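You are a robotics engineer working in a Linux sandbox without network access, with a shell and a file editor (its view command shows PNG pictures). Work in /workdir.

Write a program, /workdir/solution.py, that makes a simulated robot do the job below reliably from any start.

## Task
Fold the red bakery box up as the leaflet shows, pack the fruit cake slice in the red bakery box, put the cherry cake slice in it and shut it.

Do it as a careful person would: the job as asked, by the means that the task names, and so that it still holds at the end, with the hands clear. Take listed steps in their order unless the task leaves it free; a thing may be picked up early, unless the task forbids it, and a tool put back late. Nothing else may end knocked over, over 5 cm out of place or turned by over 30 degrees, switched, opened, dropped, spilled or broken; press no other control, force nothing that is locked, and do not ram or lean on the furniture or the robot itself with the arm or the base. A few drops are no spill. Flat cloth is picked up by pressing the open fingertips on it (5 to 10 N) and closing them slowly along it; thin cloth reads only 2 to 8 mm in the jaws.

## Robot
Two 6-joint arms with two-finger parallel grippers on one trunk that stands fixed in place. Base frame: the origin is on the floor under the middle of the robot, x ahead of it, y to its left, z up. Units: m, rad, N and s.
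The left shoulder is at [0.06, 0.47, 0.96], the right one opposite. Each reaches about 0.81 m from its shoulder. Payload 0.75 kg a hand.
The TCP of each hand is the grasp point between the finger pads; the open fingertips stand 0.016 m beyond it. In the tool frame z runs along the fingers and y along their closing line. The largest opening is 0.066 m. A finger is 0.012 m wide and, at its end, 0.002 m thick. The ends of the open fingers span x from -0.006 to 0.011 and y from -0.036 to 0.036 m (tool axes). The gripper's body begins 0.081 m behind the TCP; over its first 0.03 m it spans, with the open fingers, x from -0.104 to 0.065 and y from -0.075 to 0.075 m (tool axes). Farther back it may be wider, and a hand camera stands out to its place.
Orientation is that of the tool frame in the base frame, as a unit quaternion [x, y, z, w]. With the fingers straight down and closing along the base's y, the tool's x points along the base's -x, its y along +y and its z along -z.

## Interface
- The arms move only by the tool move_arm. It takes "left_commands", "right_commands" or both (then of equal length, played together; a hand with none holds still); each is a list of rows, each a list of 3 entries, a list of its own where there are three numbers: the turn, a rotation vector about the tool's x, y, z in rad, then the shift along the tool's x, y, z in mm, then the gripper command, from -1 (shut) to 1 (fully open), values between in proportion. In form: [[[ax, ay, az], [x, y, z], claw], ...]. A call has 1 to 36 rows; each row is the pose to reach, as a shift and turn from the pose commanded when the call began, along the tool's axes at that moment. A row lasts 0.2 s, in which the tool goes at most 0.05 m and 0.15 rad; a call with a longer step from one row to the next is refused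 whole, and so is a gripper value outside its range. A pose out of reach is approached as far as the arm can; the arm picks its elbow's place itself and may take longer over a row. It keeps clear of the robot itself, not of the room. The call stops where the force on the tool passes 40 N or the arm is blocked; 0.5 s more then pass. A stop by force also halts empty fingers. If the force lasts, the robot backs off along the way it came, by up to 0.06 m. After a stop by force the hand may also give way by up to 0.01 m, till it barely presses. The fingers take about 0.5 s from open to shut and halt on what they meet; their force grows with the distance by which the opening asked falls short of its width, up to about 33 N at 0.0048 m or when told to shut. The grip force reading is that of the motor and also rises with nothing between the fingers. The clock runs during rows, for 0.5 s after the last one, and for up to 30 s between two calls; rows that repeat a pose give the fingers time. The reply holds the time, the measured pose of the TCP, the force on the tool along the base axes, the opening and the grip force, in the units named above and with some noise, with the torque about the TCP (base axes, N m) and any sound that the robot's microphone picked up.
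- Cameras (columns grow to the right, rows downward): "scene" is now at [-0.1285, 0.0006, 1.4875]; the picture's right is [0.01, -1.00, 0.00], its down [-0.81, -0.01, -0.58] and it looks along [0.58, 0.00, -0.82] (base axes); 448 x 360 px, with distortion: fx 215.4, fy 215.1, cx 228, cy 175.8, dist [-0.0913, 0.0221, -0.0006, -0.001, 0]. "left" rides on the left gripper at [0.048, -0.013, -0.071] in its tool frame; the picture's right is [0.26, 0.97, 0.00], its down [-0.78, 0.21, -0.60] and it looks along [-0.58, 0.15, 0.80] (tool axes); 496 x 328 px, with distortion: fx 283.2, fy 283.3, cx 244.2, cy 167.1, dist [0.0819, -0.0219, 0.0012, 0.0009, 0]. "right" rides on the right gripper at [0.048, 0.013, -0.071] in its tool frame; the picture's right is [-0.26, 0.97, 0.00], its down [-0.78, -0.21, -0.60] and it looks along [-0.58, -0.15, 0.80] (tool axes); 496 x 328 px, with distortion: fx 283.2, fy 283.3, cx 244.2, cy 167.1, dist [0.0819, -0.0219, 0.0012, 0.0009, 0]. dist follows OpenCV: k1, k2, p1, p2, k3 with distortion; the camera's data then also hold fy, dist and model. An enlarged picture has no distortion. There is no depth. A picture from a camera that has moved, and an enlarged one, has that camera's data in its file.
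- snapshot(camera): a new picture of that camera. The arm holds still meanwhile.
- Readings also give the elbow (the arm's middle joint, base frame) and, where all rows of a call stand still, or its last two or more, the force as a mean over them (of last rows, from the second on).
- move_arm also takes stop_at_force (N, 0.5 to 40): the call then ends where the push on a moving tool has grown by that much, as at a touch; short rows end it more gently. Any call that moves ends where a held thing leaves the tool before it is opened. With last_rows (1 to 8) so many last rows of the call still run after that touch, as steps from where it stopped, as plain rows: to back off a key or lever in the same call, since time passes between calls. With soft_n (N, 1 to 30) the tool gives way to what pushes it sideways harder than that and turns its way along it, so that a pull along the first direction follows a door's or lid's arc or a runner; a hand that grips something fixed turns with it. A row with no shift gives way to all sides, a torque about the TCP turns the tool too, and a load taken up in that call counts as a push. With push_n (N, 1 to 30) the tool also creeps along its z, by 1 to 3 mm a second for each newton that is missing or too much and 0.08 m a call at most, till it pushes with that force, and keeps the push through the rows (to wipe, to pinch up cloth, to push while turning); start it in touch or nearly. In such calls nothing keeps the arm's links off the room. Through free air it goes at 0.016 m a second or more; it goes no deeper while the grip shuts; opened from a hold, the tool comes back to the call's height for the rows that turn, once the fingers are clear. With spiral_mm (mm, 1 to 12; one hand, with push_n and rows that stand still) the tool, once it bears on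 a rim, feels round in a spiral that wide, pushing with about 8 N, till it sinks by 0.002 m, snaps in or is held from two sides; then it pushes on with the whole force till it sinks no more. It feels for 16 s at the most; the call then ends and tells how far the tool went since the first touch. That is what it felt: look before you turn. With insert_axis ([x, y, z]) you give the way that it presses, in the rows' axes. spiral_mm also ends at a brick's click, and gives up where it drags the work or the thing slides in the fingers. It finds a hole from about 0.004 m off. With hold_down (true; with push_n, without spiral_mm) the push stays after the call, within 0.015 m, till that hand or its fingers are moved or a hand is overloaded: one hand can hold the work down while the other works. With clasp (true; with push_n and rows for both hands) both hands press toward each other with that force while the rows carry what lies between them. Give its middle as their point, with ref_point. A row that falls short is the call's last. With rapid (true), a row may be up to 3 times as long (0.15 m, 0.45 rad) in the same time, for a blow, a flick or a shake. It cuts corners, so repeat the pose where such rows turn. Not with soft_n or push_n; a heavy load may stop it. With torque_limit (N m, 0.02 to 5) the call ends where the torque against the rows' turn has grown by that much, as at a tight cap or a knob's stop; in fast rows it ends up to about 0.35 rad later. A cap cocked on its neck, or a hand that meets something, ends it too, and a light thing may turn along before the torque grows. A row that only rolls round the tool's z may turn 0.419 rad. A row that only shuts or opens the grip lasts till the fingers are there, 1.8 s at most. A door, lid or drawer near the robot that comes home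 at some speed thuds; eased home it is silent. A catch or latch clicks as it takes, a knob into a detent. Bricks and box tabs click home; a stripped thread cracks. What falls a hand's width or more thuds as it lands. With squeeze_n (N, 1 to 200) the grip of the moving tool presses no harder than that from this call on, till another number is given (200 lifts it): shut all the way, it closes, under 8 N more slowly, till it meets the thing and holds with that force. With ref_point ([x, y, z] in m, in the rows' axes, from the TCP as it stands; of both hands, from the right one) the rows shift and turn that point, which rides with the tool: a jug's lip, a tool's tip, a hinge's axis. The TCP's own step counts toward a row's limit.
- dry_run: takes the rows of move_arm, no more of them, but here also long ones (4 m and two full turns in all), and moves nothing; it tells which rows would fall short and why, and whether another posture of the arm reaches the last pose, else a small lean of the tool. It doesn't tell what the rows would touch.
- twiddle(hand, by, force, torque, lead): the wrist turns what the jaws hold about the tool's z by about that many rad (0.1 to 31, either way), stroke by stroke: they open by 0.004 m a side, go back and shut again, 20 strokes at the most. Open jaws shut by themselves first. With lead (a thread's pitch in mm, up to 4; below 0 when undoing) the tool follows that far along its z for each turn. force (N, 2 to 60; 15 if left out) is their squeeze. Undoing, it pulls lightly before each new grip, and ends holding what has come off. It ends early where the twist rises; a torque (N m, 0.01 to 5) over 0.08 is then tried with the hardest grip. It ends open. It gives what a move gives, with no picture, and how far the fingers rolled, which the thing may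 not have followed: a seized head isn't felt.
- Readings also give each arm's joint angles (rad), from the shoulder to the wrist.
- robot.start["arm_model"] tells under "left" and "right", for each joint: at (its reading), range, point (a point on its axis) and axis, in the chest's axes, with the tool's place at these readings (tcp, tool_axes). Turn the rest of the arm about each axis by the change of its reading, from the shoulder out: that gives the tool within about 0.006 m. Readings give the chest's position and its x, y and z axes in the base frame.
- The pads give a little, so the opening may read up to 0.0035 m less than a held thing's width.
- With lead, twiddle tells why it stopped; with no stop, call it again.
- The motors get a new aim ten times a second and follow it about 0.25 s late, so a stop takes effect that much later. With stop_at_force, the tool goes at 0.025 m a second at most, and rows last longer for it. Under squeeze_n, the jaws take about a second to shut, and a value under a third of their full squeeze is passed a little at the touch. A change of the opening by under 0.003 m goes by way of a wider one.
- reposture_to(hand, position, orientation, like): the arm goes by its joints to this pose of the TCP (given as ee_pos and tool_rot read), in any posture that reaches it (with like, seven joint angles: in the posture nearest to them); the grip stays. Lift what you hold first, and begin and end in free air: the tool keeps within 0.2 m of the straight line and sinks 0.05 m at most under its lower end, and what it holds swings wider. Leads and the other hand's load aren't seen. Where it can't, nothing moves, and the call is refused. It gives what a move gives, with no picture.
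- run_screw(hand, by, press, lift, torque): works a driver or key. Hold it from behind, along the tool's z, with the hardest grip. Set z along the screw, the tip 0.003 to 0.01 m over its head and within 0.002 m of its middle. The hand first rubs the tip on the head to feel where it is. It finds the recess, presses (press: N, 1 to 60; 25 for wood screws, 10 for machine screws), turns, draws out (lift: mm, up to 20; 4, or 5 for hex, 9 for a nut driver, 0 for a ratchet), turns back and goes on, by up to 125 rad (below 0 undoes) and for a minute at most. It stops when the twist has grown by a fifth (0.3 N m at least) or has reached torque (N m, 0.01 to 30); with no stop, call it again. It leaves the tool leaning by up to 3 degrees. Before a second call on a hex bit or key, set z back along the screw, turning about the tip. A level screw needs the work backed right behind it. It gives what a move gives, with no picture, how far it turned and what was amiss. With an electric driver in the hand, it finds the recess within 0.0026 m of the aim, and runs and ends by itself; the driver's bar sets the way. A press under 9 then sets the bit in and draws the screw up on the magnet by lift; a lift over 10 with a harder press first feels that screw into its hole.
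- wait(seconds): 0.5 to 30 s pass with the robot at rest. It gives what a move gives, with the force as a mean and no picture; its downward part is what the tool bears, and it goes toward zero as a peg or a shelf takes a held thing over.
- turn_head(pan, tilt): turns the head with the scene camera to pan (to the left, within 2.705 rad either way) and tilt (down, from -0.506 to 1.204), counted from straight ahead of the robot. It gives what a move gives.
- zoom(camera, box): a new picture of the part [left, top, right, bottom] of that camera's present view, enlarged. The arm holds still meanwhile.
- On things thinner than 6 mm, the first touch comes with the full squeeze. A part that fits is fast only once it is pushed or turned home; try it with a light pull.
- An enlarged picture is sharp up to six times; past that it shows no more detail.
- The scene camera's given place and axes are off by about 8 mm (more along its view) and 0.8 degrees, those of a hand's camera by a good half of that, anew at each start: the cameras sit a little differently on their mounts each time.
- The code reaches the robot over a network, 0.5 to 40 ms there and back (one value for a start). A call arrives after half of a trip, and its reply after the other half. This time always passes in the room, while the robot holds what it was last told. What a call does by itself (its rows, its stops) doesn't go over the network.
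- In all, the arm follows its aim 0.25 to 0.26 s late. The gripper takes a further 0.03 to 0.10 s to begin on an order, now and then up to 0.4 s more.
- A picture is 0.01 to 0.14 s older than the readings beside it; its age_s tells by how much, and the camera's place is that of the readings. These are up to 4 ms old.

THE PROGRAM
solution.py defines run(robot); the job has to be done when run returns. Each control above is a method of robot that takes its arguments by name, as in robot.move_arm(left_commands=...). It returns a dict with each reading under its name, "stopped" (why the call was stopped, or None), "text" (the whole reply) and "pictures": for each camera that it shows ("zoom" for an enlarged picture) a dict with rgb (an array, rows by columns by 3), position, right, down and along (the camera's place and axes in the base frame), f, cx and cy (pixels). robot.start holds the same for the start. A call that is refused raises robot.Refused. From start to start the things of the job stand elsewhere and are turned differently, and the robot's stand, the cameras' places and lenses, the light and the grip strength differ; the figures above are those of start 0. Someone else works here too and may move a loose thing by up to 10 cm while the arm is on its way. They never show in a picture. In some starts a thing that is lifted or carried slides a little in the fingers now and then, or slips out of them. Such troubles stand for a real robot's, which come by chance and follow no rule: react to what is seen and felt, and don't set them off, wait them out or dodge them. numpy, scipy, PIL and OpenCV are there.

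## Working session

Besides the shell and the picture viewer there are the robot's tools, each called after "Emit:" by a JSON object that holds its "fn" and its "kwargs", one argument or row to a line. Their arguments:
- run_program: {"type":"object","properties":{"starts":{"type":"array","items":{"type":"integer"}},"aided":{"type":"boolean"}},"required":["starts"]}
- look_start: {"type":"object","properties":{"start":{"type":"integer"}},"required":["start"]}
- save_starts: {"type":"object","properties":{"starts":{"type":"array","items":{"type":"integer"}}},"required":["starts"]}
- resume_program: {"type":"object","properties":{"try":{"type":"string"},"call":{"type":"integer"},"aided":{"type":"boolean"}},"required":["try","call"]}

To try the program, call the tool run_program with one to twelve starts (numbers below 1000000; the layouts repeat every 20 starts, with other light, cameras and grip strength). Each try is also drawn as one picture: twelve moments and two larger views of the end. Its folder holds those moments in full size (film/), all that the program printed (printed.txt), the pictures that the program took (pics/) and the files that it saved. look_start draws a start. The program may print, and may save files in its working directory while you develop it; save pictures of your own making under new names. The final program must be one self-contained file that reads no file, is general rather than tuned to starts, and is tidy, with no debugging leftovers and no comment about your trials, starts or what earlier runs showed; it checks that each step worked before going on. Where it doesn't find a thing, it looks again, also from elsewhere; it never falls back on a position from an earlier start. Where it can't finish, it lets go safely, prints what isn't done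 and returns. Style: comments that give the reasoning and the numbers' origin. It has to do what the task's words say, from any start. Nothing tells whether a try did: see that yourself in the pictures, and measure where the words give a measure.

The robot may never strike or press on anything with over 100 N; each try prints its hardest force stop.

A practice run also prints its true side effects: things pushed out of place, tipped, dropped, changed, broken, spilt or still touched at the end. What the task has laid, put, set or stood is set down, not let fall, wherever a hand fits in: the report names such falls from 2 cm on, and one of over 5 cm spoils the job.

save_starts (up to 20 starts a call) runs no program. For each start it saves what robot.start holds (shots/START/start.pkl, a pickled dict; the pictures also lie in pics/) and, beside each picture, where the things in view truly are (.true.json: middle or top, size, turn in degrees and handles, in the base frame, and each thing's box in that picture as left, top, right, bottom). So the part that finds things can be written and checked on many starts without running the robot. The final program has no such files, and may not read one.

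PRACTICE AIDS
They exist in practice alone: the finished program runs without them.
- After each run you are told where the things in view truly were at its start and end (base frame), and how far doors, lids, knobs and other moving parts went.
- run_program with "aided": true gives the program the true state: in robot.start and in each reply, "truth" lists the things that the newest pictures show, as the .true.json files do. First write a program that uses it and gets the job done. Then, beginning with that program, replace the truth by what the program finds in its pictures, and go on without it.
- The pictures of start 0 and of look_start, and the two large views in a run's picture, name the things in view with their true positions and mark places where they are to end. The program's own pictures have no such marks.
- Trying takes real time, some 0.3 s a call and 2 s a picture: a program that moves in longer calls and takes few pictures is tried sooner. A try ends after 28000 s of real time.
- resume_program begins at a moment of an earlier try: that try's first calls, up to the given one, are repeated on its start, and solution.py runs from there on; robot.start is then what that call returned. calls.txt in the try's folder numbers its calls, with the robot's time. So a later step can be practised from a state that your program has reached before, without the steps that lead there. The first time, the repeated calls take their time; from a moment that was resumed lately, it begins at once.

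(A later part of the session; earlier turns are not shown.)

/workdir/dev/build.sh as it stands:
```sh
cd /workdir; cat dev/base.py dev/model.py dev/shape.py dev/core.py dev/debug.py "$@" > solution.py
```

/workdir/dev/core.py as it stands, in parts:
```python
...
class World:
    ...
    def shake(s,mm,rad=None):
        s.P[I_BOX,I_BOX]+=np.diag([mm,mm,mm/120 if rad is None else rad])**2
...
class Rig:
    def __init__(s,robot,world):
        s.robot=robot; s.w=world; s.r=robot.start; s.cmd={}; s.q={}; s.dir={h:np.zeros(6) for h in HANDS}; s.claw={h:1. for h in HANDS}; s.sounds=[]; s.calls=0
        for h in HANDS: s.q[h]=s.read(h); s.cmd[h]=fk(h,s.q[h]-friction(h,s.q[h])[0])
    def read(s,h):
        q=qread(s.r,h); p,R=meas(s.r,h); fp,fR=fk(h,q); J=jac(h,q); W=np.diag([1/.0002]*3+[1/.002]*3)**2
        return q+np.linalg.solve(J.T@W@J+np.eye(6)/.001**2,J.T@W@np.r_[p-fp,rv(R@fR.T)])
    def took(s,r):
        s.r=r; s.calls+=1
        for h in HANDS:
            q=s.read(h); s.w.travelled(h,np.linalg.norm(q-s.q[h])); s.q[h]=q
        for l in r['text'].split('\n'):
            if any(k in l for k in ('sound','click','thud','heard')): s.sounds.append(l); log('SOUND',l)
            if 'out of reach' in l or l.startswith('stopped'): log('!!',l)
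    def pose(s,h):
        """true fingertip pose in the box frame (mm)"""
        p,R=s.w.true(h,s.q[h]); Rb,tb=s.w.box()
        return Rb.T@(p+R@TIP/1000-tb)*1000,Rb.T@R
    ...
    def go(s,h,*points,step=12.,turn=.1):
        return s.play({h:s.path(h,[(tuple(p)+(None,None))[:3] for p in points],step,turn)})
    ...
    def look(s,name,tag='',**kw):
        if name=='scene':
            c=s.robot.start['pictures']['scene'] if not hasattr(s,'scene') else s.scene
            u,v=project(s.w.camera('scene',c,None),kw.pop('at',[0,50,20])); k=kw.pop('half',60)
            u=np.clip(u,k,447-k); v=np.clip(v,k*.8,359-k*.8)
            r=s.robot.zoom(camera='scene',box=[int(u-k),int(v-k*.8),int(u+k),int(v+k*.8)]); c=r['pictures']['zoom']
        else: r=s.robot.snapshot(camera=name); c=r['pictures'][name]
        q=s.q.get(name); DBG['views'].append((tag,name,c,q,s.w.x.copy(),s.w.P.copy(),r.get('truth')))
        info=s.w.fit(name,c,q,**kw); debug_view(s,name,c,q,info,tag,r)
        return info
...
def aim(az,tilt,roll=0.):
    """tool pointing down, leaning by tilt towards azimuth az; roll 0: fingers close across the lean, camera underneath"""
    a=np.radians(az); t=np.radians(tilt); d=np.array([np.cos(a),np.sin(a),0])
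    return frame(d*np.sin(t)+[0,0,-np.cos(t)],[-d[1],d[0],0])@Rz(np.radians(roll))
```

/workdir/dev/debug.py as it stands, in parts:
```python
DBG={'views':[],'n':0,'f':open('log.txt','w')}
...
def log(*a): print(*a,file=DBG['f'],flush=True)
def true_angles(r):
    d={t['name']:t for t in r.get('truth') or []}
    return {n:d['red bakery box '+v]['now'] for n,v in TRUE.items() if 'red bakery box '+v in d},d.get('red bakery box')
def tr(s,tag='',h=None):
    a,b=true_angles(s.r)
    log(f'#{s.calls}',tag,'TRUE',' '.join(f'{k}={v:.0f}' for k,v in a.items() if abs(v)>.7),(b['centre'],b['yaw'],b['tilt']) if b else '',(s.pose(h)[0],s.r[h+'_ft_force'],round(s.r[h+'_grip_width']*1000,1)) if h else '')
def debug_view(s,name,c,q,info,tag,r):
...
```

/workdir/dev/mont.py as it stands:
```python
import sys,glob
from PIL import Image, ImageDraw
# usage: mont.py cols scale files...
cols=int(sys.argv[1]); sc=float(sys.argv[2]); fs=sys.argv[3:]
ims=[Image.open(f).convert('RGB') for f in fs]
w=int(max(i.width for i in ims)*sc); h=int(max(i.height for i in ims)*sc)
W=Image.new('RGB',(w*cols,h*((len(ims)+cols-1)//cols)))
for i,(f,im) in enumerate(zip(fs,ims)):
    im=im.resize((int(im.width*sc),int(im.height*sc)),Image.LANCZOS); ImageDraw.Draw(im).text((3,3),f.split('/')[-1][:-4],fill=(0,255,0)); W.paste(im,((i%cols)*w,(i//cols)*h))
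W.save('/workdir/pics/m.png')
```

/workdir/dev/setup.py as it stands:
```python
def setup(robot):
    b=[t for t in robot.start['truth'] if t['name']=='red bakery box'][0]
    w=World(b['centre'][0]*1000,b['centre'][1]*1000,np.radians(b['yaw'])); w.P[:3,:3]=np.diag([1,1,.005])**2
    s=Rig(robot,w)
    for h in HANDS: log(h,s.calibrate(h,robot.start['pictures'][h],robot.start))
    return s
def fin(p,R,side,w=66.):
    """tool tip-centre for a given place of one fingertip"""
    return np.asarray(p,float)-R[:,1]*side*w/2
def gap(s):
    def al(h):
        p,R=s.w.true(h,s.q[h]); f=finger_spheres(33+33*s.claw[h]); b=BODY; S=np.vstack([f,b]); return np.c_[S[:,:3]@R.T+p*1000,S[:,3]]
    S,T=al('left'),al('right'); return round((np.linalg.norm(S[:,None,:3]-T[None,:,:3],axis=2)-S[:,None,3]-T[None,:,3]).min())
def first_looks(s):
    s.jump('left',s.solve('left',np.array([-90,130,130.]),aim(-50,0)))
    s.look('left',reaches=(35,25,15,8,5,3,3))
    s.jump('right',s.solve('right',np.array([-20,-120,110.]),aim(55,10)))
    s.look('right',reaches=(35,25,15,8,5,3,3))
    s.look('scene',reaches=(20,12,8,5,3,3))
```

Emit:
{"fn": "run_program", "kwargs": {
  "starts": [17],
  "aided": true
}}

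```text
start 17: the program crashed; ended at 22 s after 21 calls; force stops 0; side effects: sb box is still touched; picture: runs/012_start17/film.png
truly, at the start (base frame, m): red bakery box middle [0.473, -0.006, 0.741], turned 9.0 degrees; fruit cake slice middle [0.355, -0.317, 0.76], turned -94.0 degrees; red bakery box inside top [0.473, -0.005, 0.743], turned 9.0 degrees; cherry cake slice middle [0.444, -0.328, 0.76], turned -101.0 degrees; serving board middle [0.4, -0.323, 0.745], turned -97.0 degrees; red bakery box left back ear middle [0.357, 0.076, 0.741], turned to 0.0 degrees (shut 90.0, open 0.0); red bakery box left front ear middle [0.388, -0.121, 0.741], turned to -0.0 degrees (shut 90.0, open 0.0); red bakery box left side middle [0.372, -0.022, 0.741], turned to -0.0 degrees (shut 90.0, open 0.0); red bakery box back wall middle [0.458, 0.092, 0.741], turned to -0.0 degrees (shut 90.0, open 0.0); red bakery box inner wall middle [0.498, -0.162, 0.741], turned to 0.0 degrees (shut 90.0, open 0.0); red bakery box left lid wing middle [0.353, 0.175, 0.741], turned to 0.0 degrees (shut 90.0, open 0.0); red bakery box wall top middle [0.493, -0.134, 0.741], turned to -0.0 degrees (shut 90.0, open 0.0); red bakery box lid middle [0.444, 0.186, 0.741], turned to 0.0 degrees (shut 90.0, open 0.0); red bakery box front wall middle [0.489, -0.105, 0.741], turned to -0.0 degrees (shut 90.0, open 0.0); red bakery box right back ear middle [0.559, 0.107, 0.741], turned to 0.0 degrees (shut 90.0, open 0.0); red bakery box right side middle [0.574, 0.009, 0.741], turned to -0.0 degrees (shut 90.0, open 0.0)
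truly, at the end (base frame, m): red bakery box middle [0.475, -0.006, 0.741], turned 9.0 degrees; fruit cake slice middle [0.355, -0.317, 0.76], turned -94.0 degrees; red bakery box inside top [0.474, -0.005, 0.743], turned 9.0 degrees; cherry cake slice middle [0.444, -0.328, 0.76], turned -101.0 degrees; red bakery box right side middle [0.575, 0.01, 0.741], turned to 0.0 degrees (shut 90.0, open 0.0); red bakery box front wall middle [0.49, -0.105, 0.741], turned to 0.0 degrees (shut 90.0, open 0.0); red bakery box left side middle [0.374, -0.022, 0.741], turned to 0.0 degrees (shut 90.0, open 0.0); red bakery box right front ear middle [0.591, -0.089, 0.742], turned to 0.0 degrees (shut 90.0, open 0.0); red bakery box wall top middle [0.494, -0.133, 0.742], turned to -0.0 degrees (shut 90.0, open 0.0); red bakery box back wall middle [0.459, 0.092, 0.741], turned to 0.0 degrees (shut 90.0, open 0.0); red bakery box left front ear middle [0.389, -0.121, 0.742], turned to -0.0 degrees (shut 90.0, open 0.0); red bakery box right back ear middle [0.56, 0.108, 0.741], turned to 0.0 degrees (shut 90.0, open 0.0); red bakery box left back ear middle [0.358, 0.076, 0.741], turned to 0.0 degrees (shut 90.0, open 0.0); red bakery box inner wall middle [0.499, -0.162, 0.742], turned to -0.0 degrees (shut 90.0, open 0.0); red bakery box lid middle [0.445, 0.186, 0.742], turned to -0.0 degrees (shut 90.0, open 0.0); red bakery box right lid wing middle [0.534, 0.203, 0.741], turned to 0.0 degrees (shut 90.0, open 0.0)
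truly, parts that move: red bakery box left back ear turns from 90 (shut) to 0 (open) degrees: 0 at the start, 0 to 0 on the way, 0 at the end; red bakery box left front ear turns from 90 (shut) to 0 (open) degrees: -0 at the start, -0 to -0 on the way, -0 at the end; red bakery box left side turns from 90 (shut) to 0 (open) degrees: -0 at the start, -0 to -0 on the way, 0 at the end; red bakery box back wall turns from 90 (shut) to 0 (open) degrees: -0 at the start, -0 to -0 on the way, 0 at the end; red bakery box inner wall turns from 90 (shut) to 0 (open) degrees: 0 at the start, 0 to 0 on the way, -0 at the end; red bakery box left lid wing turns from 90 (shut) to 0 (open) degrees: 0 at the start, 0 to 0 on the way, 0 at the end; red bakery box wall top turns from 90 (shut) to 0 (open) degrees: -0 at the start, -0 to -0 on the way, -0 at the end; red bakery box lid turns from 90 (shut) to 0 (open) degrees: 0 at the start, 0 to 0 on the way, -0 at the end
Traceback (most recent call last):
  File "solution.py", line 413, in run
    to(-134,60,step=25); to(-134,8,step=12); s.w.shake(3); s.look('left')
                         ~~^^^^^^^^^^^^^^^^
  File "solution.py", line 412, in to
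    def to(x,z,**k): s.go('left',(fin([x,0,z],L,sd),L),**k); tr(s,f'{x:.0f},{z:.0f} gap {gap(s)} tip {s.pose("left")[0]+s.pose("left")[1][:,1]*sd*33}','left')
                     ~~~~^^^^^^^^^^^^^^^^^^^^^^^^^^^^^^^^^^
  File "solution.py", line 346, in go
    return s.play({h:s.path(h,[(tuple(p)+(None,None))[:3] for p in points],step,turn)})
                     ~~~~~~^^^^^^^^^^^^^^^^^^^^^^^^^^^^^^^^^^^^^^^^^^^^^^^^^^^^^^^^^^
  File "solution.py", line 342, in path
    q=s.solve(h,p0+(p-p0)*t,rm(w*t)@Ra,q); out.append((q,g0+(g-g0)*t))
  File "solution.py", line 304, in solve
    if q is None or (q<QLO+.02).any() or (q>QHI-.02).any() or q[2]<.3: raise Stuck(f'{h} hand cannot reach {p} {q}')
                                                                       ^^^^^^^^^^^^^^^^^^^^^^^^^^^^^^^^^^^^^^^^^^^^^
<run_path>.Stuck: left hand cannot reach [-110.5   -0.8   72.9] [-1.3  1.2  0.5  0.8  1.6 -0.1]
```

```bash
cd /workdir; d=$(ls -d runs/* | tail -1); tail -n +7 $d/log.txt; python3 dev/mont.py 2 0.6 $(ls $d/v*.jpg | tail -2)
```

```text
#8  TRUE  ([0.473, -0.006, 0.741], 9.0, 0) (array([40.3, -9.7, 14.9]), [-9.1, -6.0, 6.0], 0.0)
#9 hold TRUE  ([0.473, -0.006, 0.741], 9.0, 0) (array([42.2, -8.8,  7.9]), [-10.7, -7.7, 9.9], 0.0)
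#10 -134,60 gap 46 tip [-134.7    0.3   60. ] TRUE  ([0.473, -0.006, 0.741], 9.0, 0) (array([-107.6,    0.4,   78.8]), [-7.2, 18.3, 3.1], 66.2)
#11 -134,8 gap 47 tip [-134.     1.     6.7] TRUE  ([0.473, -0.006, 0.741], 9.0, 0) (array([-107. ,    0.9,   25.6]), [-5.1, 15.7, 4.9], 66.2)
#12 v5 left  (124, 124, 0.5) box [472.6  -5.8] 9.1  ([0.473, -0.006, 0.741], 9.0, 0)
#13 -134,0 gap 47 tip [-133.6   -0.     2.2] TRUE  ([0.473, -0.006, 0.741], 9.0, 0) (array([-106.6,   -0.2,   21.2]), [-7.0, 17.1, 6.7], 66.1)
#14 v6 left  (118, 118, 0.6) box [472.5  -6. ] 9.1  ([0.473, -0.006, 0.741], 9.0, 0)
#15 -128,0 gap 42 tip [-128.8   -1.9    2.2] TRUE  ([0.473, -0.006, 0.741], 9.0, 0) (array([-101.7,   -2. ,   21.1]), [-8.6, 17.1, 7.7], 66.2)
#16 -124,0 gap 40 tip [-126.9   -3.2    2.1] TRUE  ([0.474, -0.006, 0.741], 9.0, 0) (array([-99.9,  -3.2,  21. ]), [-7.4, 9.3, 7.1], 66.2)
#17 -124,3 gap 40 tip [-126.5   -0.6    2.5] TRUE  ([0.474, -0.006, 0.741], 9.0, 0) (array([-99.5,  -0.9,  21.5]), [6.6, -20.8, -9.4], 66.2)
#18 -123,6 gap 38 tip [-123.2    0.4    6.2] TRUE  ([0.475, -0.006, 0.741], 9.0, 0) (array([-96.2,   0.2,  25.2]), [0.8, -4.8, -7.5], 66.2)
#19 -115,10 gap 30 tip [-115.    -0.2   12.1] TRUE  ([0.475, -0.006, 0.741], 9.0, 0) (array([-88. ,  -0.3,  31. ]), [-0.6, -1.3, -6.8], 66.2)
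#20 v7 left  (148, 148, 1.6) box [472.5  -6. ] 9.1  ([0.475, -0.006, 0.741], 9.0, 0)
#21 -134,60 gap 53 tip [-133.8   -1.1   60. ] TRUE  ([0.475, -0.006, 0.741], 9.0, 0) (array([-110.5,   -1. ,   83.3]), [-6.3, 24.6, 3.2], 66.2)
```

```bash
cd /workdir; cat >> dev/debug.py <<'E'
DBG['states']={}
def snap(s):
    DBG['states'][s.calls]=pickle.dumps({k:v for k,v in s.__dict__.items() if k not in('robot','r','w')}|{'w':s.w.__dict__})
_took=Rig.took
def _took2(s,r): _took(s,r); snap(s)
Rig.took=_took2
_dv=debug_view
def debug_view(s,*a): _dv(s,*a); snap(s)
def save_state(s):
    pickle.dump(DBG['views'],open('views.pkl','wb')); pickle.dump(DBG['states'],open('states.pkl','wb'))
def resumed(robot):
    import base64
    d=pickle.loads(base64.b64decode(RESUME)); w=World.__new__(World); w.__dict__.update(d.pop('w')); s=Rig.__new__(Rig); s.__dict__.update(d); s.w=w; s.robot=robot; s.r=robot.start
    if 'left_ee_pos' not in s.r: s.took(robot.wait(seconds=.5))
    return s
E
cat > dev/res.py <<'E'
import sys,pickle,base64,glob
d=glob.glob(f'/workdir/runs/{int(sys.argv[1]):03d}_*')[0]
open('/workdir/dev/resume.py','w').write('RESUME=%r\n'%base64.b64encode(pickle.load(open(d+'/states.pkl','rb'))[int(sys.argv[2])]))
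print(d, [l for l in open(d+'/calls.txt') if l.split()[0]==sys.argv[2]])
E
python3 - <<'E'
import re
t=open('/workdir/dev/core.py').read()
t=t.replace("""            c=s.robot.start['pictures']['scene'] if not hasattr(s,'scene') else s.scene
""","""            c=s.scene
""").replace("s.sounds=[]; s.calls=0","s.sounds=[]; s.calls=0; s.scene={k:v for k,v in robot.start['pictures']['scene'].items() if k!='rgb'}")
open('/workdir/dev/core.py','w').write(t)
t=open('/workdir/dev/debug.py').read()
t=t.replace("f'{k}={v:.0f}' for k,v in a.items() if abs(v)>.7","f'{k}={v:.1f}' for k,v in a.items() if abs(v)>.25").replace("(s.pose(h)[0],s.r[h+'_ft_force'],round(s.r[h+'_grip_width']*1000,1)) if h else ''","f\"{s.pose(h)[0]} F{s.r[h+'_ft_force']} w{s.r[h+'_grip_width']*1000:.1f}\" if h else ''")
open('/workdir/dev/debug.py','w').write(t)
E
cat > dev/e1.py <<'E'
def run(robot):
    s=setup(robot)
    try:
        first_looks(s)
        R=aim(100,35)
        s.go('right',([40,-30,40],R),step=25); s.look('right')
        s.go('right',([40,-30,12],R,-1)); s.go('right',([40,-30,1],R,-1),step=3); tr(s,'hold','right')
        for tilt,z,push in ((6,-2,3),(6,-2,7),(20,-4,5),(42,-4,8)):
            L=aim(0,tilt,90); sd=-np.sign(L[0,1]); log('variant',tilt,z,push)
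            def to(x,z,**k): s.go('left',(fin([x,20,z],L,sd),L),**k); tr(s,f'{x:.0f},{z:.0f} gap {gap(s)} tip {s.pose("left")[0]+s.pose("left")[1][:,1]*sd*33} F {s.r["left_ft_force"]}')
            to(-134,40,step=25); to(-132,6,step=12); s.w.shake(3); s.look('left')
            to(-132,z,step=3)
            for p in ([-128+push,z],[-128+push,2],[-128+push,4],[-127+push,8]): to(*p,step=1.5)
            if true_angles(s.r)[0].get('sideL',0)>4: break
    finally: save_state(s)
E
sh dev/build.sh dev/setup.py dev/e1.py
```

```text
(no output)
```

Emit:
{"fn": "run_program", "kwargs": {
  "starts": [4],
  "aided": true
}}

```text
start 4: the program ran to its end; ended at 29 s after 25 calls; force stops 0; side effects: sb box is still touched; sb box left side is still touched; picture: runs/013_start4/film.png
truly, at the start (base frame, m): red bakery box middle [0.422, -0.005, 0.741], turned -5.0 degrees; fruit cake slice middle [0.386, -0.314, 0.76], turned -114.0 degrees; red bakery box inside top [0.422, -0.003, 0.743], turned -5.0 degrees; cherry cake slice middle [0.466, -0.356, 0.76], turned -121.0 degrees; serving board middle [0.426, -0.335, 0.745], turned -117.0 degrees; red bakery box left back ear middle [0.329, 0.103, 0.741], turned to 0.0 degrees (shut 90.0, open 0.0); red bakery box left side middle [0.32, 0.004, 0.741], turned to -0.0 degrees (shut 90.0, open 0.0); red bakery box inner wall middle [0.408, -0.161, 0.741], turned to 0.0 degrees (shut 90.0, open 0.0); red bakery box back wall middle [0.431, 0.094, 0.741], turned to -0.0 degrees (shut 90.0, open 0.0); red bakery box wall top middle [0.411, -0.133, 0.741], turned to -0.0 degrees (shut 90.0, open 0.0); red bakery box left lid wing middle [0.349, 0.2, 0.741], turned to 0.0 degrees (shut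 90.0, open 0.0); red bakery box left front ear middle [0.312, -0.096, 0.741], turned to -0.0 degrees (shut 90.0, open 0.0); red bakery box front wall middle [0.413, -0.104, 0.741], turned to -0.0 degrees (shut 90.0, open 0.0); red bakery box lid middle [0.439, 0.189, 0.741], turned to 0.0 degrees (shut 90.0, open 0.0); red bakery box right front ear middle [0.515, -0.114, 0.741], turned to -0.0 degrees (shut 90.0, open 0.0); red bakery box right back ear middle [0.533, 0.085, 0.741], turned to 0.0 degrees (shut 90.0, open 0.0)
truly, at the end (base frame, m): red bakery box middle [0.424, -0.004, 0.742], turned -5.0 degrees; fruit cake slice middle [0.386, -0.314, 0.76], turned -114.0 degrees; red bakery box inside top [0.424, -0.002, 0.743], turned -5.0 degrees; cherry cake slice middle [0.466, -0.356, 0.76], turned -121.0 degrees; red bakery box left side middle [0.323, 0.006, 0.743], turned to 4.2 degrees (shut 90.0, open 0.0); red bakery box right side middle [0.526, -0.014, 0.741], turned to 0.0 degrees (shut 90.0, open 0.0); red bakery box front wall middle [0.415, -0.103, 0.742], turned to 0.0 degrees (shut 90.0, open 0.0); red bakery box left back ear middle [0.332, 0.105, 0.743], turned to 0.0 degrees (shut 90.0, open 0.0); red bakery box right front ear middle [0.516, -0.113, 0.741], turned to 0.0 degrees (shut 90.0, open 0.0); red bakery box wall top middle [0.412, -0.132, 0.742], turned to -0.0 degrees (shut 90.0, open 0.0); red bakery box left front ear middle [0.313, -0.094, 0.743], turned to -0.0 degrees (shut 90.0, open 0.0); red bakery box back wall middle [0.434, 0.096, 0.742], turned to 0.0 degrees (shut 90.0, open 0.0); red bakery box inner wall middle [0.409, -0.16, 0.742], turned to -0.0 degrees (shut 90.0, open 0.0); red bakery box right back ear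 middle [0.535, 0.085, 0.742], turned to 0.0 degrees (shut 90.0, open 0.0); red bakery box left lid wing middle [0.352, 0.201, 0.742], turned to -0.0 degrees (shut 90.0, open 0.0); red bakery box lid middle [0.443, 0.19, 0.742], turned to -0.0 degrees (shut 90.0, open 0.0)
truly, parts that move: red bakery box left back ear turns from 90 (shut) to 0 (open) degrees: 0 at the start, 0 to 0 on the way, 0 at the end; red bakery box left side turns from 90 (shut) to 0 (open) degrees: -0 at the start, -0 to 4.2 on the way, 4.2 at the end; red bakery box inner wall turns from 90 (shut) to 0 (open) degrees: 0 at the start, 0 to 0 on the way, -0 at the end; red bakery box back wall turns from 90 (shut) to 0 (open) degrees: -0 at the start, -0 to -0 on the way, 0 at the end; red bakery box wall top turns from 90 (shut) to 0 (open) degrees: -0 at the start, -0 to -0 on the way, -0 at the end; red bakery box left lid wing turns from 90 (shut) to 0 (open) degrees: 0 at the start, 0 to 0 on the way, -0 at the end; red bakery box left front ear turns from 90 (shut) to 0 (open) degrees: -0 at the start, -0 to -0 on the way, -0 at the end; red bakery box front wall turns from 90 (shut) to 0 (open) degrees: -0 at the start, -0 to -0 on the way, 0 at the end
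```

```bash
cd /workdir; d=$(ls -d runs/* | tail -1); tail -n +7 $d/log.txt
```

```text
#9 hold TRUE  ([0.422, -0.005, 0.741], -5.0, 0) [ 42.5 -29.1   7.7] F[-6.8, -5.8, 10.8] w0.0
variant 6 -2 3
#10 -134,40 gap 64 tip [-134.8   22.1   40.4] F [-8.1, 15.0, 3.2] TRUE  ([0.422, -0.005, 0.741], -5.0, 0) 
#11 -132,6 gap 59 tip [-133.5   20.3    7.3] F [-8.1, 15.2, 5.2] TRUE  ([0.422, -0.005, 0.741], -5.0, 0) 
#12 v5 left  (101, 101, 0.7) box [421.   -5.8] -4.7  ([0.422, -0.005, 0.741], -5.0, 0)
#13 -132,-2 gap 58 tip [-131.7   21.     1.4] F [-5.8, 12.6, 9.0] TRUE  ([0.422, -0.005, 0.741], -5.0, 0) 
#14 -125,-2 gap 52 tip [-127.7   17.9    1.3] F [-13.9, 20.7, 9.6] TRUE  ([0.422, -0.005, 0.741], -5.0, 0) 
#15 -125,2 gap 53 tip [-127.2   17.9    2. ] F [7.1, -16.6, -8.1] TRUE  ([0.423, -0.004, 0.741], -5.0, 0) 
#16 -125,4 gap 55 tip [-127.3   20.7    3.9] F [5.7, -12.7, -8.7] TRUE sideL=0.7 ([0.423, -0.004, 0.741], -5.0, 0) 
#17 -124,8 gap 54 tip [-124.    20.3    8.3] F [-2.9, 2.9, -8.5] TRUE sideL=0.7 ([0.423, -0.004, 0.741], -5.0, 0) 
variant 6 -2 7
#18 -134,40 gap 64 tip [-134.1   19.2   40.1] F [9.3, -17.3, -5.9] TRUE sideL=0.7 ([0.423, -0.004, 0.741], -5.0, 0) 
#19 -132,6 gap 60 tip [-135.    21.7    5.4] F [-1.9, 3.1, 5.5] TRUE sideL=0.7 ([0.423, -0.004, 0.741], -5.0, 0) 
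#20 v6 left  (95, 95, 0.5) box [421.5  -5.4] -4.8  ([0.423, -0.004, 0.741], -5.0, 0)
#21 -132,-2 gap 58 tip [-134.8   21.     1.7] F [-3.9, 5.6, 15.1] TRUE sideL=0.7 ([0.423, -0.004, 0.741], -5.0, 0) 
#22 -121,-2 gap 51 tip [-127.1   17.5    1.6] F [-17.0, 22.0, 11.7] TRUE sideL=0.6 ([0.423, -0.004, 0.741], -5.0, 0) 
#23 -121,2 gap 51 tip [-126.8   17.3    1.8] F [1.7, -11.6, 3.5] TRUE sideL=0.6 ([0.423, -0.004, 0.741], -5.0, 0) 
#24 -121,4 gap 52 tip [-126.    18.8    2.6] F [7.7, -19.2, -8.5] TRUE sideL=1.0 ([0.424, -0.004, 0.741], -5.0, 0) 
#25 -120,8 gap 52 tip [-125.6   19.9    6. ] F [-3.7, 0.7, -9.0] TRUE sideL=4.2 ([0.424, -0.004, 0.742], -5.0, 0) 
```

```bash
cd /workdir; ls; ls dev runs; wc -l dev/*.py; cat dev/base.py
```

```text
dev
pics
runs
shots
solution.py
start0
dev:
base.py
build.sh
core.py
debug.py
e1.py
e2.py
model.py
mont.py
res.py
setup.py
shape.py
sysid.py

runs:
002_start1
003_start10
004_start4
005_start10
006_start4
007_start4
008_start4
009_start10
010_start4
011_start17
012_start17
013_start4
   49 dev/base.py
  150 dev/core.py
   31 dev/debug.py
   15 dev/e1.py
   23 dev/e2.py
  152 dev/model.py
   10 dev/mont.py
    4 dev/res.py
   19 dev/setup.py
   15 dev/shape.py
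   18 dev/sysid.py
  486 total
import time, pickle, json
import numpy as np, cv2
from scipy.spatial.transform import Rotation as Rot, Slerp
np.set_printoptions(precision=4, suppress=True, linewidth=200)
def unit(v):
    v=np.asarray(v,float); return v/np.linalg.norm(v)
def frame(z,y):
    z=unit(z); y=unit(np.asarray(y,float)-z*np.dot(z,y)); return np.column_stack([np.cross(y,z),y,z])
def rv(R): return Rot.from_matrix(R).as_rotvec()
def rm(v): return Rot.from_rotvec(np.asarray(v,float)).as_matrix()
def meas(r,h): return np.array(r[h+'_ee_pos']), Rot.from_quat(r[h+'_tool_rot']).as_matrix()
SH={'left':np.array([0.06,0.47,0.96]),'right':np.array([0.06,-0.47,0.96])}
MIR={'left':np.array([-1,1,1,-1,1,-1.]),'right':np.ones(6)}
UP=np.hypot(0.06,0.3); UPA=np.arctan2(0.06,0.3); FORE=0.3; HAND=0.1997
R0=np.array([[0,0,1.],[0,1,0],[-1,0,0]])
QLO=np.array([-3.054,-1.815,0.035,-3.054,-1.832,-3.054]); QHI=np.array([3.054,1.221,3.106,3.054,2.199,3.054])
def Rx(a): c,s=np.cos(a),np.sin(a); return np.array([[1,0,0],[0,c,-s],[0,s,c]])
def Ry(a): c,s=np.cos(a),np.sin(a); return np.array([[c,0,s],[0,1,0],[-s,0,c]])
def Rz(a): c,s=np.cos(a),np.sin(a); return np.array([[c,-s,0],[s,c,0],[0,0,1]])
def chain(h,q):
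    A=Rz(q[0]); e=SH[h]+A@Ry(q[1])@np.array([0.06,0,0.3])
    B=A@Ry(q[1]+q[2]-np.pi/2); w=e+B[:,0]*FORE
    C=B@Rx(q[3]); D=C@Ry(q[4]); R=D@Rx(q[5])@R0; p=w+R[:,2]*HAND
    return p,R,np.array([[0,0,1],A[:,1],A[:,1],B[:,0],C[:,1],D[:,0]]),np.array([SH[h],SH[h],e,w,w,w])
def fk(h,q): return chain(h,q)[:2]
def jac(h,q):
    p,R,ax,pt=chain(h,q); return np.vstack([np.cross(ax,p-pt).T,ax.T])
def ik(h,p,R,near=None):
    w=p-R[:,2]*HAND-SH[h]; q0=np.arctan2(w[1],w[0]); r=np.hypot(w[0],w[1]); d=np.hypot(r,w[2])
    if d>UP+FORE-1e-4: return None
    a=np.arccos((UP**2+d*d-FORE**2)/(2*UP*d)); b=np.arccos((UP**2+FORE**2-d*d)/(2*UP*FORE))
    q1=np.arctan2(r,w[2])-a-UPA; q2=np.pi-b+UPA
    M=(Rz(q0)@Ry(q1+q2-np.pi/2)).T@R@R0.T
    q4=np.arccos(np.clip(M[0,0],-1,1)); q3=np.arctan2(M[1,0],-M[2,0]); q5=np.arctan2(M[0,1],M[0,2])
    wrap=lambda x:(x+np.pi)%(2*np.pi)-np.pi
    c=[np.array([q0,q1,q2,q3,q4,q5]),np.array([q0,q1,q2,wrap(q3+np.pi),-q4,wrap(q5+np.pi)])]
    return c[0] if near is None else min(c,key=lambda x:np.abs(x-near).sum())
def qread(r,h): return np.delete(np.array(r[h+'_joint angles']),2)*MIR[h]
def q7(h,q): return np.insert(q*MIR[h],2,0).tolist()
def project(c,P):
    d=np.asarray(P,float)-c['position']; z=d@np.asarray(c['along']); x=d@np.asarray(c['right'])/z; y=d@np.asarray(c['down'])/z
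    if 'dist' in c:
        k1,k2,p1,p2,_=c['dist']; r=np.minimum(x*x+y*y,2.5); k=1+k1*r+k2*r*r
        x,y=x*k+2*p1*x*y+p2*(r+2*x*x),y*k+p1*(r+2*y*y)+2*p2*x*y
    return np.stack([c['cx']+c['f']*x,c['cy']+c.get('fy',c['f'])*y],-1)
def grav(h,q):
    p,R,ax,pt=chain(h,q); e,w=pt[2],pt[3]
    ms=[(0.8,(SH[h]+e)/2,2),(0.6,(e+w)/2,3),(1.1,w+R[:,2]*.06-R[:,0]*.02,6)]
    return np.array([sum(-m*9.81*np.cross(ax[j],c-pt[j])[2] for m,c,n in ms if j<n) for j in range(6)])
```

```bash
cd /workdir; cat dev/model.py
```

```text
TABLE=0.74; CARD=3.0
def _mirror(p): return [(-x,y) for x,y in p]
def _sym(p): return p+_mirror(p)[::-1]
_side=[(76.5,-70.7),(127.8,-70.7),(127.8,70.7),(76.5,70.7)]
_fear=[(80,-70.7),(80,-130.3),(116.5,-130.3),(126.3,-111.5),(126.3,-70.7)]
_bear=[(80,70.7),(80,129.3),(116.5,129.3),(126.3,110),(126.3,70.7)]
_wing=[(72,131.5),(80,133.7),(88,138.7),(96,146.7),(104,157),(116,178),(116,239.5),(72,257)]
# name: parent, hinge point, hinge axis, outline
PANELS={'base':(None,(0,0),(1,0),_sym([(76.5,-74),(76.5,74)])),
 'sideR':('base',(76.5,0),(0,-1),_side),'sideL':('base',(-76.5,0),(0,1),_mirror(_side)),
 'fearR':('sideR',(0,-70.7),(-1,0),_fear),'fearL':('sideL',(0,-70.7),(-1,0),_mirror(_fear)),
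 'bearR':('sideR',(0,70.7),(1,0),_bear),'bearL':('sideL',(0,70.7),(1,0),_mirror(_bear)),
 'front':('base',(0,-74),(-1,0),_sym([(78,-74),(78,-125.2)])),
 'top':('front',(0,-125.2),(-1,0),_sym([(74.5,-125.2),(74.5,-132)])),
 'inner':('top',(0,-132),(-1,0),_sym([(74,-132),(71.3,-181.2)])),
 'back':('base',(0,74),(1,0),_sym([(77.5,74),(77.5,125.2)])),
 'lid':('back',(0,125.2),(1,0),_sym([(72.5,125.2),(72.5,263.2)])),
 'wingR':('lid',(72,0),(0,-1),_wing),'wingL':('lid',(-72,0),(0,1),_mirror(_wing)),
 'flap':('lid',(0,263.2),(1,0),_sym([(68,263.2),(56.5,307)]))}
NAMES=list(PANELS); HINGES=NAMES[1:]
TRUE={'sideR':'right side','sideL':'left side','fearR':'right front ear','fearL':'left front ear','bearR':'right back ear','bearL':'left back ear','front':'front wall','top':'wall top','inner':'inner wall','back':'back wall','lid':'lid','wingR':'right lid wing','wingL':'left lid wing','flap':'lid flap'}
def panel_frames(ang):
    """flat coordinates (mm, z=0 mid card) -> box frame (mm, z=0 table)"""
    F={'base':(np.eye(3),np.array([0,0,CARD/2]))}
    for n in HINGES:
        par,pt,ax,_=PANELS[n]; R,t=F[par]; a=np.radians(ang.get(n,0)); Q=Rx(a*ax[0]) if ax[0] else Ry(a*ax[1]); o=np.array([*pt,0.])
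        F[n]=(R@Q,t+R@(o-Q@o))
    return F
def _inside(poly,xy,margin=0.):
    p=np.array(poly,float); e=np.roll(p,-1,0)-p; n=np.c_[e[:,1],-e[:,0]]/np.linalg.norm(e,axis=1)[:,None]
    n*=np.sign(((p-p.mean(0))*n).sum(1))[:,None]
    return (xy@n.T-(p*n).sum(1)).max(-1)<margin
def _edge_samples(step=4.):
    S=[]
    for i,n in enumerate(NAMES):
        p=np.array(PANELS[n][3],float)
        for a,b in zip(p,np.roll(p,-1,0)):
            L=np.linalg.norm(b-a); t=(b-a)/L; o=np.array([t[1],-t[0]]); o*=np.sign(o@(a-p.mean(0)))
            k=max(1,int(L/step))
            for s in (np.arange(k)+.5)/k:
                x=a+(b-a)*s
                if any(_inside(PANELS[m][3],x+o*.8,.01) for m in NAMES if m!=n): continue
                if n=='inner' and o[1]<-.9 and 24<abs(x[0])<61:
                    if not 27<abs(x[0])<58: continue
                    x=x+o*3
                if n=='base': continue
                S.append([i,*x,*o])
    for sx in (1,-1):
        for x in np.arange(27,59,4.): S+= [[0,sx*x,-66.2,0,-1],[0,sx*x,-70.2,0,1]]
        S+=[[0,sx*24,-68.2,sx,0],[0,sx*60.5,-68.2,-sx,0]]*2
    return np.array(S)
EDGES=_edge_samples()
def redness(rgb):
    f=cv2.GaussianBlur(rgb.astype(np.float32),(0,0),.7)
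    return (f[...,0]-.5*(f[...,1]+f[...,2]))
def cam_in(c,R,t):
    """camera c seen from a frame (R,t in m), in mm"""
    d=dict(c); d['position']=R.T@(np.array(c['position'])-t)*1000
    for k in ('right','down','along'): d[k]=R.T@np.array(c[k])
    return d
def edge_points(ang,eye,rows=EDGES,side=None):
    F=panel_frames(ang); idx=rows[:,0].astype(int)
    R=np.array([F[n][0] for n in NAMES])[idx]; t=np.array([F[n][1] for n in NAMES])[idx]
    P=R[:,:,0]*rows[:,1:2]+R[:,:,1]*rows[:,2:3]+t; N=R[:,:,2]
    facing=((eye-P)*N).sum(1)/np.linalg.norm(eye-P,axis=1)
    if side is None: side=np.sign(facing)
    return P+N*side[:,None]*CARD/2,R[:,:,0]*rows[:,3:4]+R[:,:,1]*rows[:,4:5],N,facing
def hidden(ang,eye,P,own,margin=1.):
    F=panel_frames(ang); out=np.zeros(len(P),bool)
    for i,n in enumerate(NAMES):
        R,t=F[n]; e=R.T@(eye-t); q=(P-t)@R; s=e[2]/(e[2]-q[:,2]+1e-9)
        out|=(own!=i)&(s>0)&(q[:,2]*np.sign(e[2])<0)&_inside(PANELS[n][3],e[:2]+(q[:,:2]-e[:2])*s[:,None],margin)
    return out
def moved(c,d,about):
    """camera turned by d[3:] (rad) about a point and shifted by d[:3]"""
    Q=rm(d[3:]); o=dict(c); o['position']=about+Q@(c['position']-about)+d[:3]
    for k in ('right','down','along'): o[k]=Q@c[k]
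    return o
def draw(c,ang,rgb=None,sc=2):
    im=cv2.resize(c['rgb'] if rgb is None else rgb,None,fx=sc,fy=sc,interpolation=cv2.INTER_CUBIC)
    P,O,N,f=edge_points(ang,c['position']); v=~hidden(ang,c['position'],P,EDGES[:,0])&((P-c['position'])@c['along']>20)
    for u in (project(c,P[v])+.5)*sc-.5:
        if np.abs(u).max()<5000: cv2.circle(im,(int(round(u[0])),int(round(u[1]))),1,(0,255,0),-1)
    return im
def find_edges(c,ang,red,bad,reach):
    eye=c['position']; P,O,N,facing=edge_points(ang,eye)
    ok=(np.abs(facing)>.15)&((P-eye)@c['along']>25)&~hidden(ang,eye,P,EDGES[:,0])
    u=project(c,P); T=np.cross(N,O); t=project(c,P+T*.5)-u; n=np.c_[t[:,1],-t[:,0]]; n/=np.linalg.norm(n,axis=1)[:,None]+1e-9
    n*=np.sign((n*(project(c,P+O*.5)-u)).sum(1))[:,None]
    H,W=red.shape; ok&=(u[:,0]>2)&(u[:,0]<W-3)&(u[:,1]>2)&(u[:,1]<H-3)
    i=np.flatnonzero(ok)
    if len(i)==0: return i,u[i],n[i],facing[i]
    s=np.arange(-reach-2,reach+2.01,.5); g=(u[i,None]+n[i,None]*s[None,:,None]).astype(np.float32)
    prof=cv2.remap(red,g[...,0],g[...,1],cv2.INTER_LINEAR,borderMode=cv2.BORDER_REPLICATE); b=cv2.remap(bad,g[...,0],g[...,1],cv2.INTER_NEAREST,borderValue=1)
    lvl=np.percentile(prof.max(1),70)
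    drop=(prof[:,:-6]-prof[:,6:])/(prof[:,:-6]+.25*lvl); drop[(b[:,:-6]+b[:,6:])>0]=0; s=s[3:-3]
    drop=np.where(prof[:,:-6]>.3*lvl,drop,0)
    k=np.argmax(np.minimum(drop,.6)*(1-.4*np.abs(s)/reach),1); r=np.arange(len(i))
    grad=(prof[:,2:-4]-prof[:,4:-2]); w=np.maximum(grad,0)**2*(np.abs(np.arange(len(s))-k[:,None])<=4)
    at=(w*s).sum(1)/(w.sum(1)+1e-6); good=drop[r,k]>.25
    return i[good],(u[i]+n[i]*at[:,None])[good],n[i][good],np.sign(facing[i][good])
def finger_mask(rgb):
    f=cv2.GaussianBlur(rgb.astype(np.float32),(0,0),1); m=((f.max(2)<.5*np.percentile(f.max(2),85))&(f[...,0]<1.5*f[...,1]+8)).astype(np.uint8)
    m=cv2.morphologyEx(m,cv2.MORPH_OPEN,np.ones((7,7),np.uint8))
    return cv2.dilate(m,np.ones((9,9),np.uint8))
def fit(c,ang,about,prior,free={},reaches=(30,20,12,8,5,3,3)):
    red=redness(c['rgb']); bad=finger_mask(c['rgb']); names=list(free); x=np.zeros(6+len(names)); sig=np.r_[prior,[free[n] for n in names]]
    st=lambda x:(moved(c,x[:6],about),{**ang,**{n:ang.get(n,0)+x[6+j] for j,n in enumerate(names)}})
    eps=np.r_[[.05]*3,[2e-4]*3,[.05]*len(names)]
    for reach in reaches:
        cc,a=st(x); i,uv,n,side=find_edges(cc,a,red,bad,reach)
        if len(i)<8: return cc,a,x,None
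        def res(x):
            cc,a=st(x); return ((project(cc,edge_points(a,cc['position'],EDGES[i],side)[0])-uv)*n).sum(1)
        r=res(x); J=np.column_stack([(res(x+np.eye(len(x))[j]*eps[j])-r)/eps[j] for j in range(len(x))]); d=np.zeros(len(x))
        for k in range(8):
            e=r+J@d; sc=max(.7,reach/3*.8**k); w=1/(1+(e/sc)**2)**2/(2*sc)**2
            A=J.T@(J*w[:,None])+np.diag(sig**-2.); d=-np.linalg.solve(A,J.T@(w*r)+x/sig**2)
        x=x+d
    e=res(x); cc,a=st(x)
    return cc,a,x,dict(n=len(i),inl=int((np.abs(e)<1.5).sum()),rms=float(np.sqrt(np.median(e**2))),sd=np.sqrt(np.diag(np.linalg.inv(A))),i=i,e=e)
TIPX=3.3; TIPZ=16.
def finger_edges(w):
    P=[];D=[];O=[]
    for s in (1,-1):
        y=w/2
        for u in np.linspace(2,30,12):
            P.append([8.25+.2*u,s*(y+1.8+.42*u),15.9-u]); D.append([.2,s*.42,-1]); O.append([1,0,.3])
            P.append([-1.65-.35*u,s*(y-.1+.1*u),15.9-u]); D.append([-.35,s*.1,-1]); O.append([0,-s,0])
        for x in np.linspace(.3,6.3,6): P.append([x,s*(y-.1),15.9]); D.append([1,0,0]); O.append([0,-s,0])
    return np.array(P),np.array(D),np.array(O)
def fit_mount(c,w):
    """c: hand camera in the tool frame (mm); w: opening in mm"""
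    P,D,O=finger_edges(w); g=cv2.GaussianBlur(c['rgb'].astype(np.float32).max(2),(0,0),.7); g=np.log(g+15); x=np.zeros(6); sig=np.array([4,4,4,.005,.005,.005]); eps=[.05]*3+[2e-4]*3
    pr=lambda x,P:project(moved(c,x,c['position']),P)
    for reach in (40,25,15,8,4,3,3):
        u=pr(x,P); t=pr(x,P+D*.3)-u; n=np.c_[t[:,1],-t[:,0]]; n/=np.linalg.norm(n,axis=1)[:,None]; n*=np.sign((n*(pr(x,P+O*.3)-u)).sum(1))[:,None]
        s=np.arange(-reach,reach+.01,.5); q=(u[:,None]+n[:,None]*s[None,:,None]).astype(np.float32)
        prof=cv2.remap(g,q[...,0],q[...,1],cv2.INTER_LINEAR,borderMode=cv2.BORDER_REPLICATE); gr=prof[:,2:]-prof[:,:-2]; k=gr.argmax(1); s=s[1:-1]
        lin=np.exp(prof); wt=np.maximum(lin[:,2:]-lin[:,:-2],0)**2*(np.abs(np.arange(len(s))-k[:,None])<=4); r=-(wt*s).sum(1)/(wt.sum(1)+1e-9)
        ok=(gr.max(1)>.1)&(u[:,0]>5)&(u[:,0]<g.shape[1]-6)&(u[:,1]<g.shape[0]-6)
        J=np.column_stack([((pr(x+np.eye(6)[j]*eps[j],P)-u)*n).sum(1)/eps[j] for j in range(6)]); d=np.zeros(6)
        for k in range(8):
            e=r+J@d; sc=max(.6,reach/2*.75**k); wgt=ok/(1+(e/sc)**2)**2/sc**2
            d=-np.linalg.solve(J.T@(J*wgt[:,None])+np.diag(sig**-2.),J.T@(wgt*r)+x/sig**2)
        x=x+d
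    return moved(c,x,c['position']),x,float((ok&(np.abs(r+J@d)<1)).mean())
def cam_out(c,R,t):
    d=dict(c); d['position']=R@c['position']/1000+t
    for k in ('right','down','along'): d[k]=R@c[k]
    return d
def cam_R(c): return np.column_stack([c['right'],c['down'],c['along']])
```

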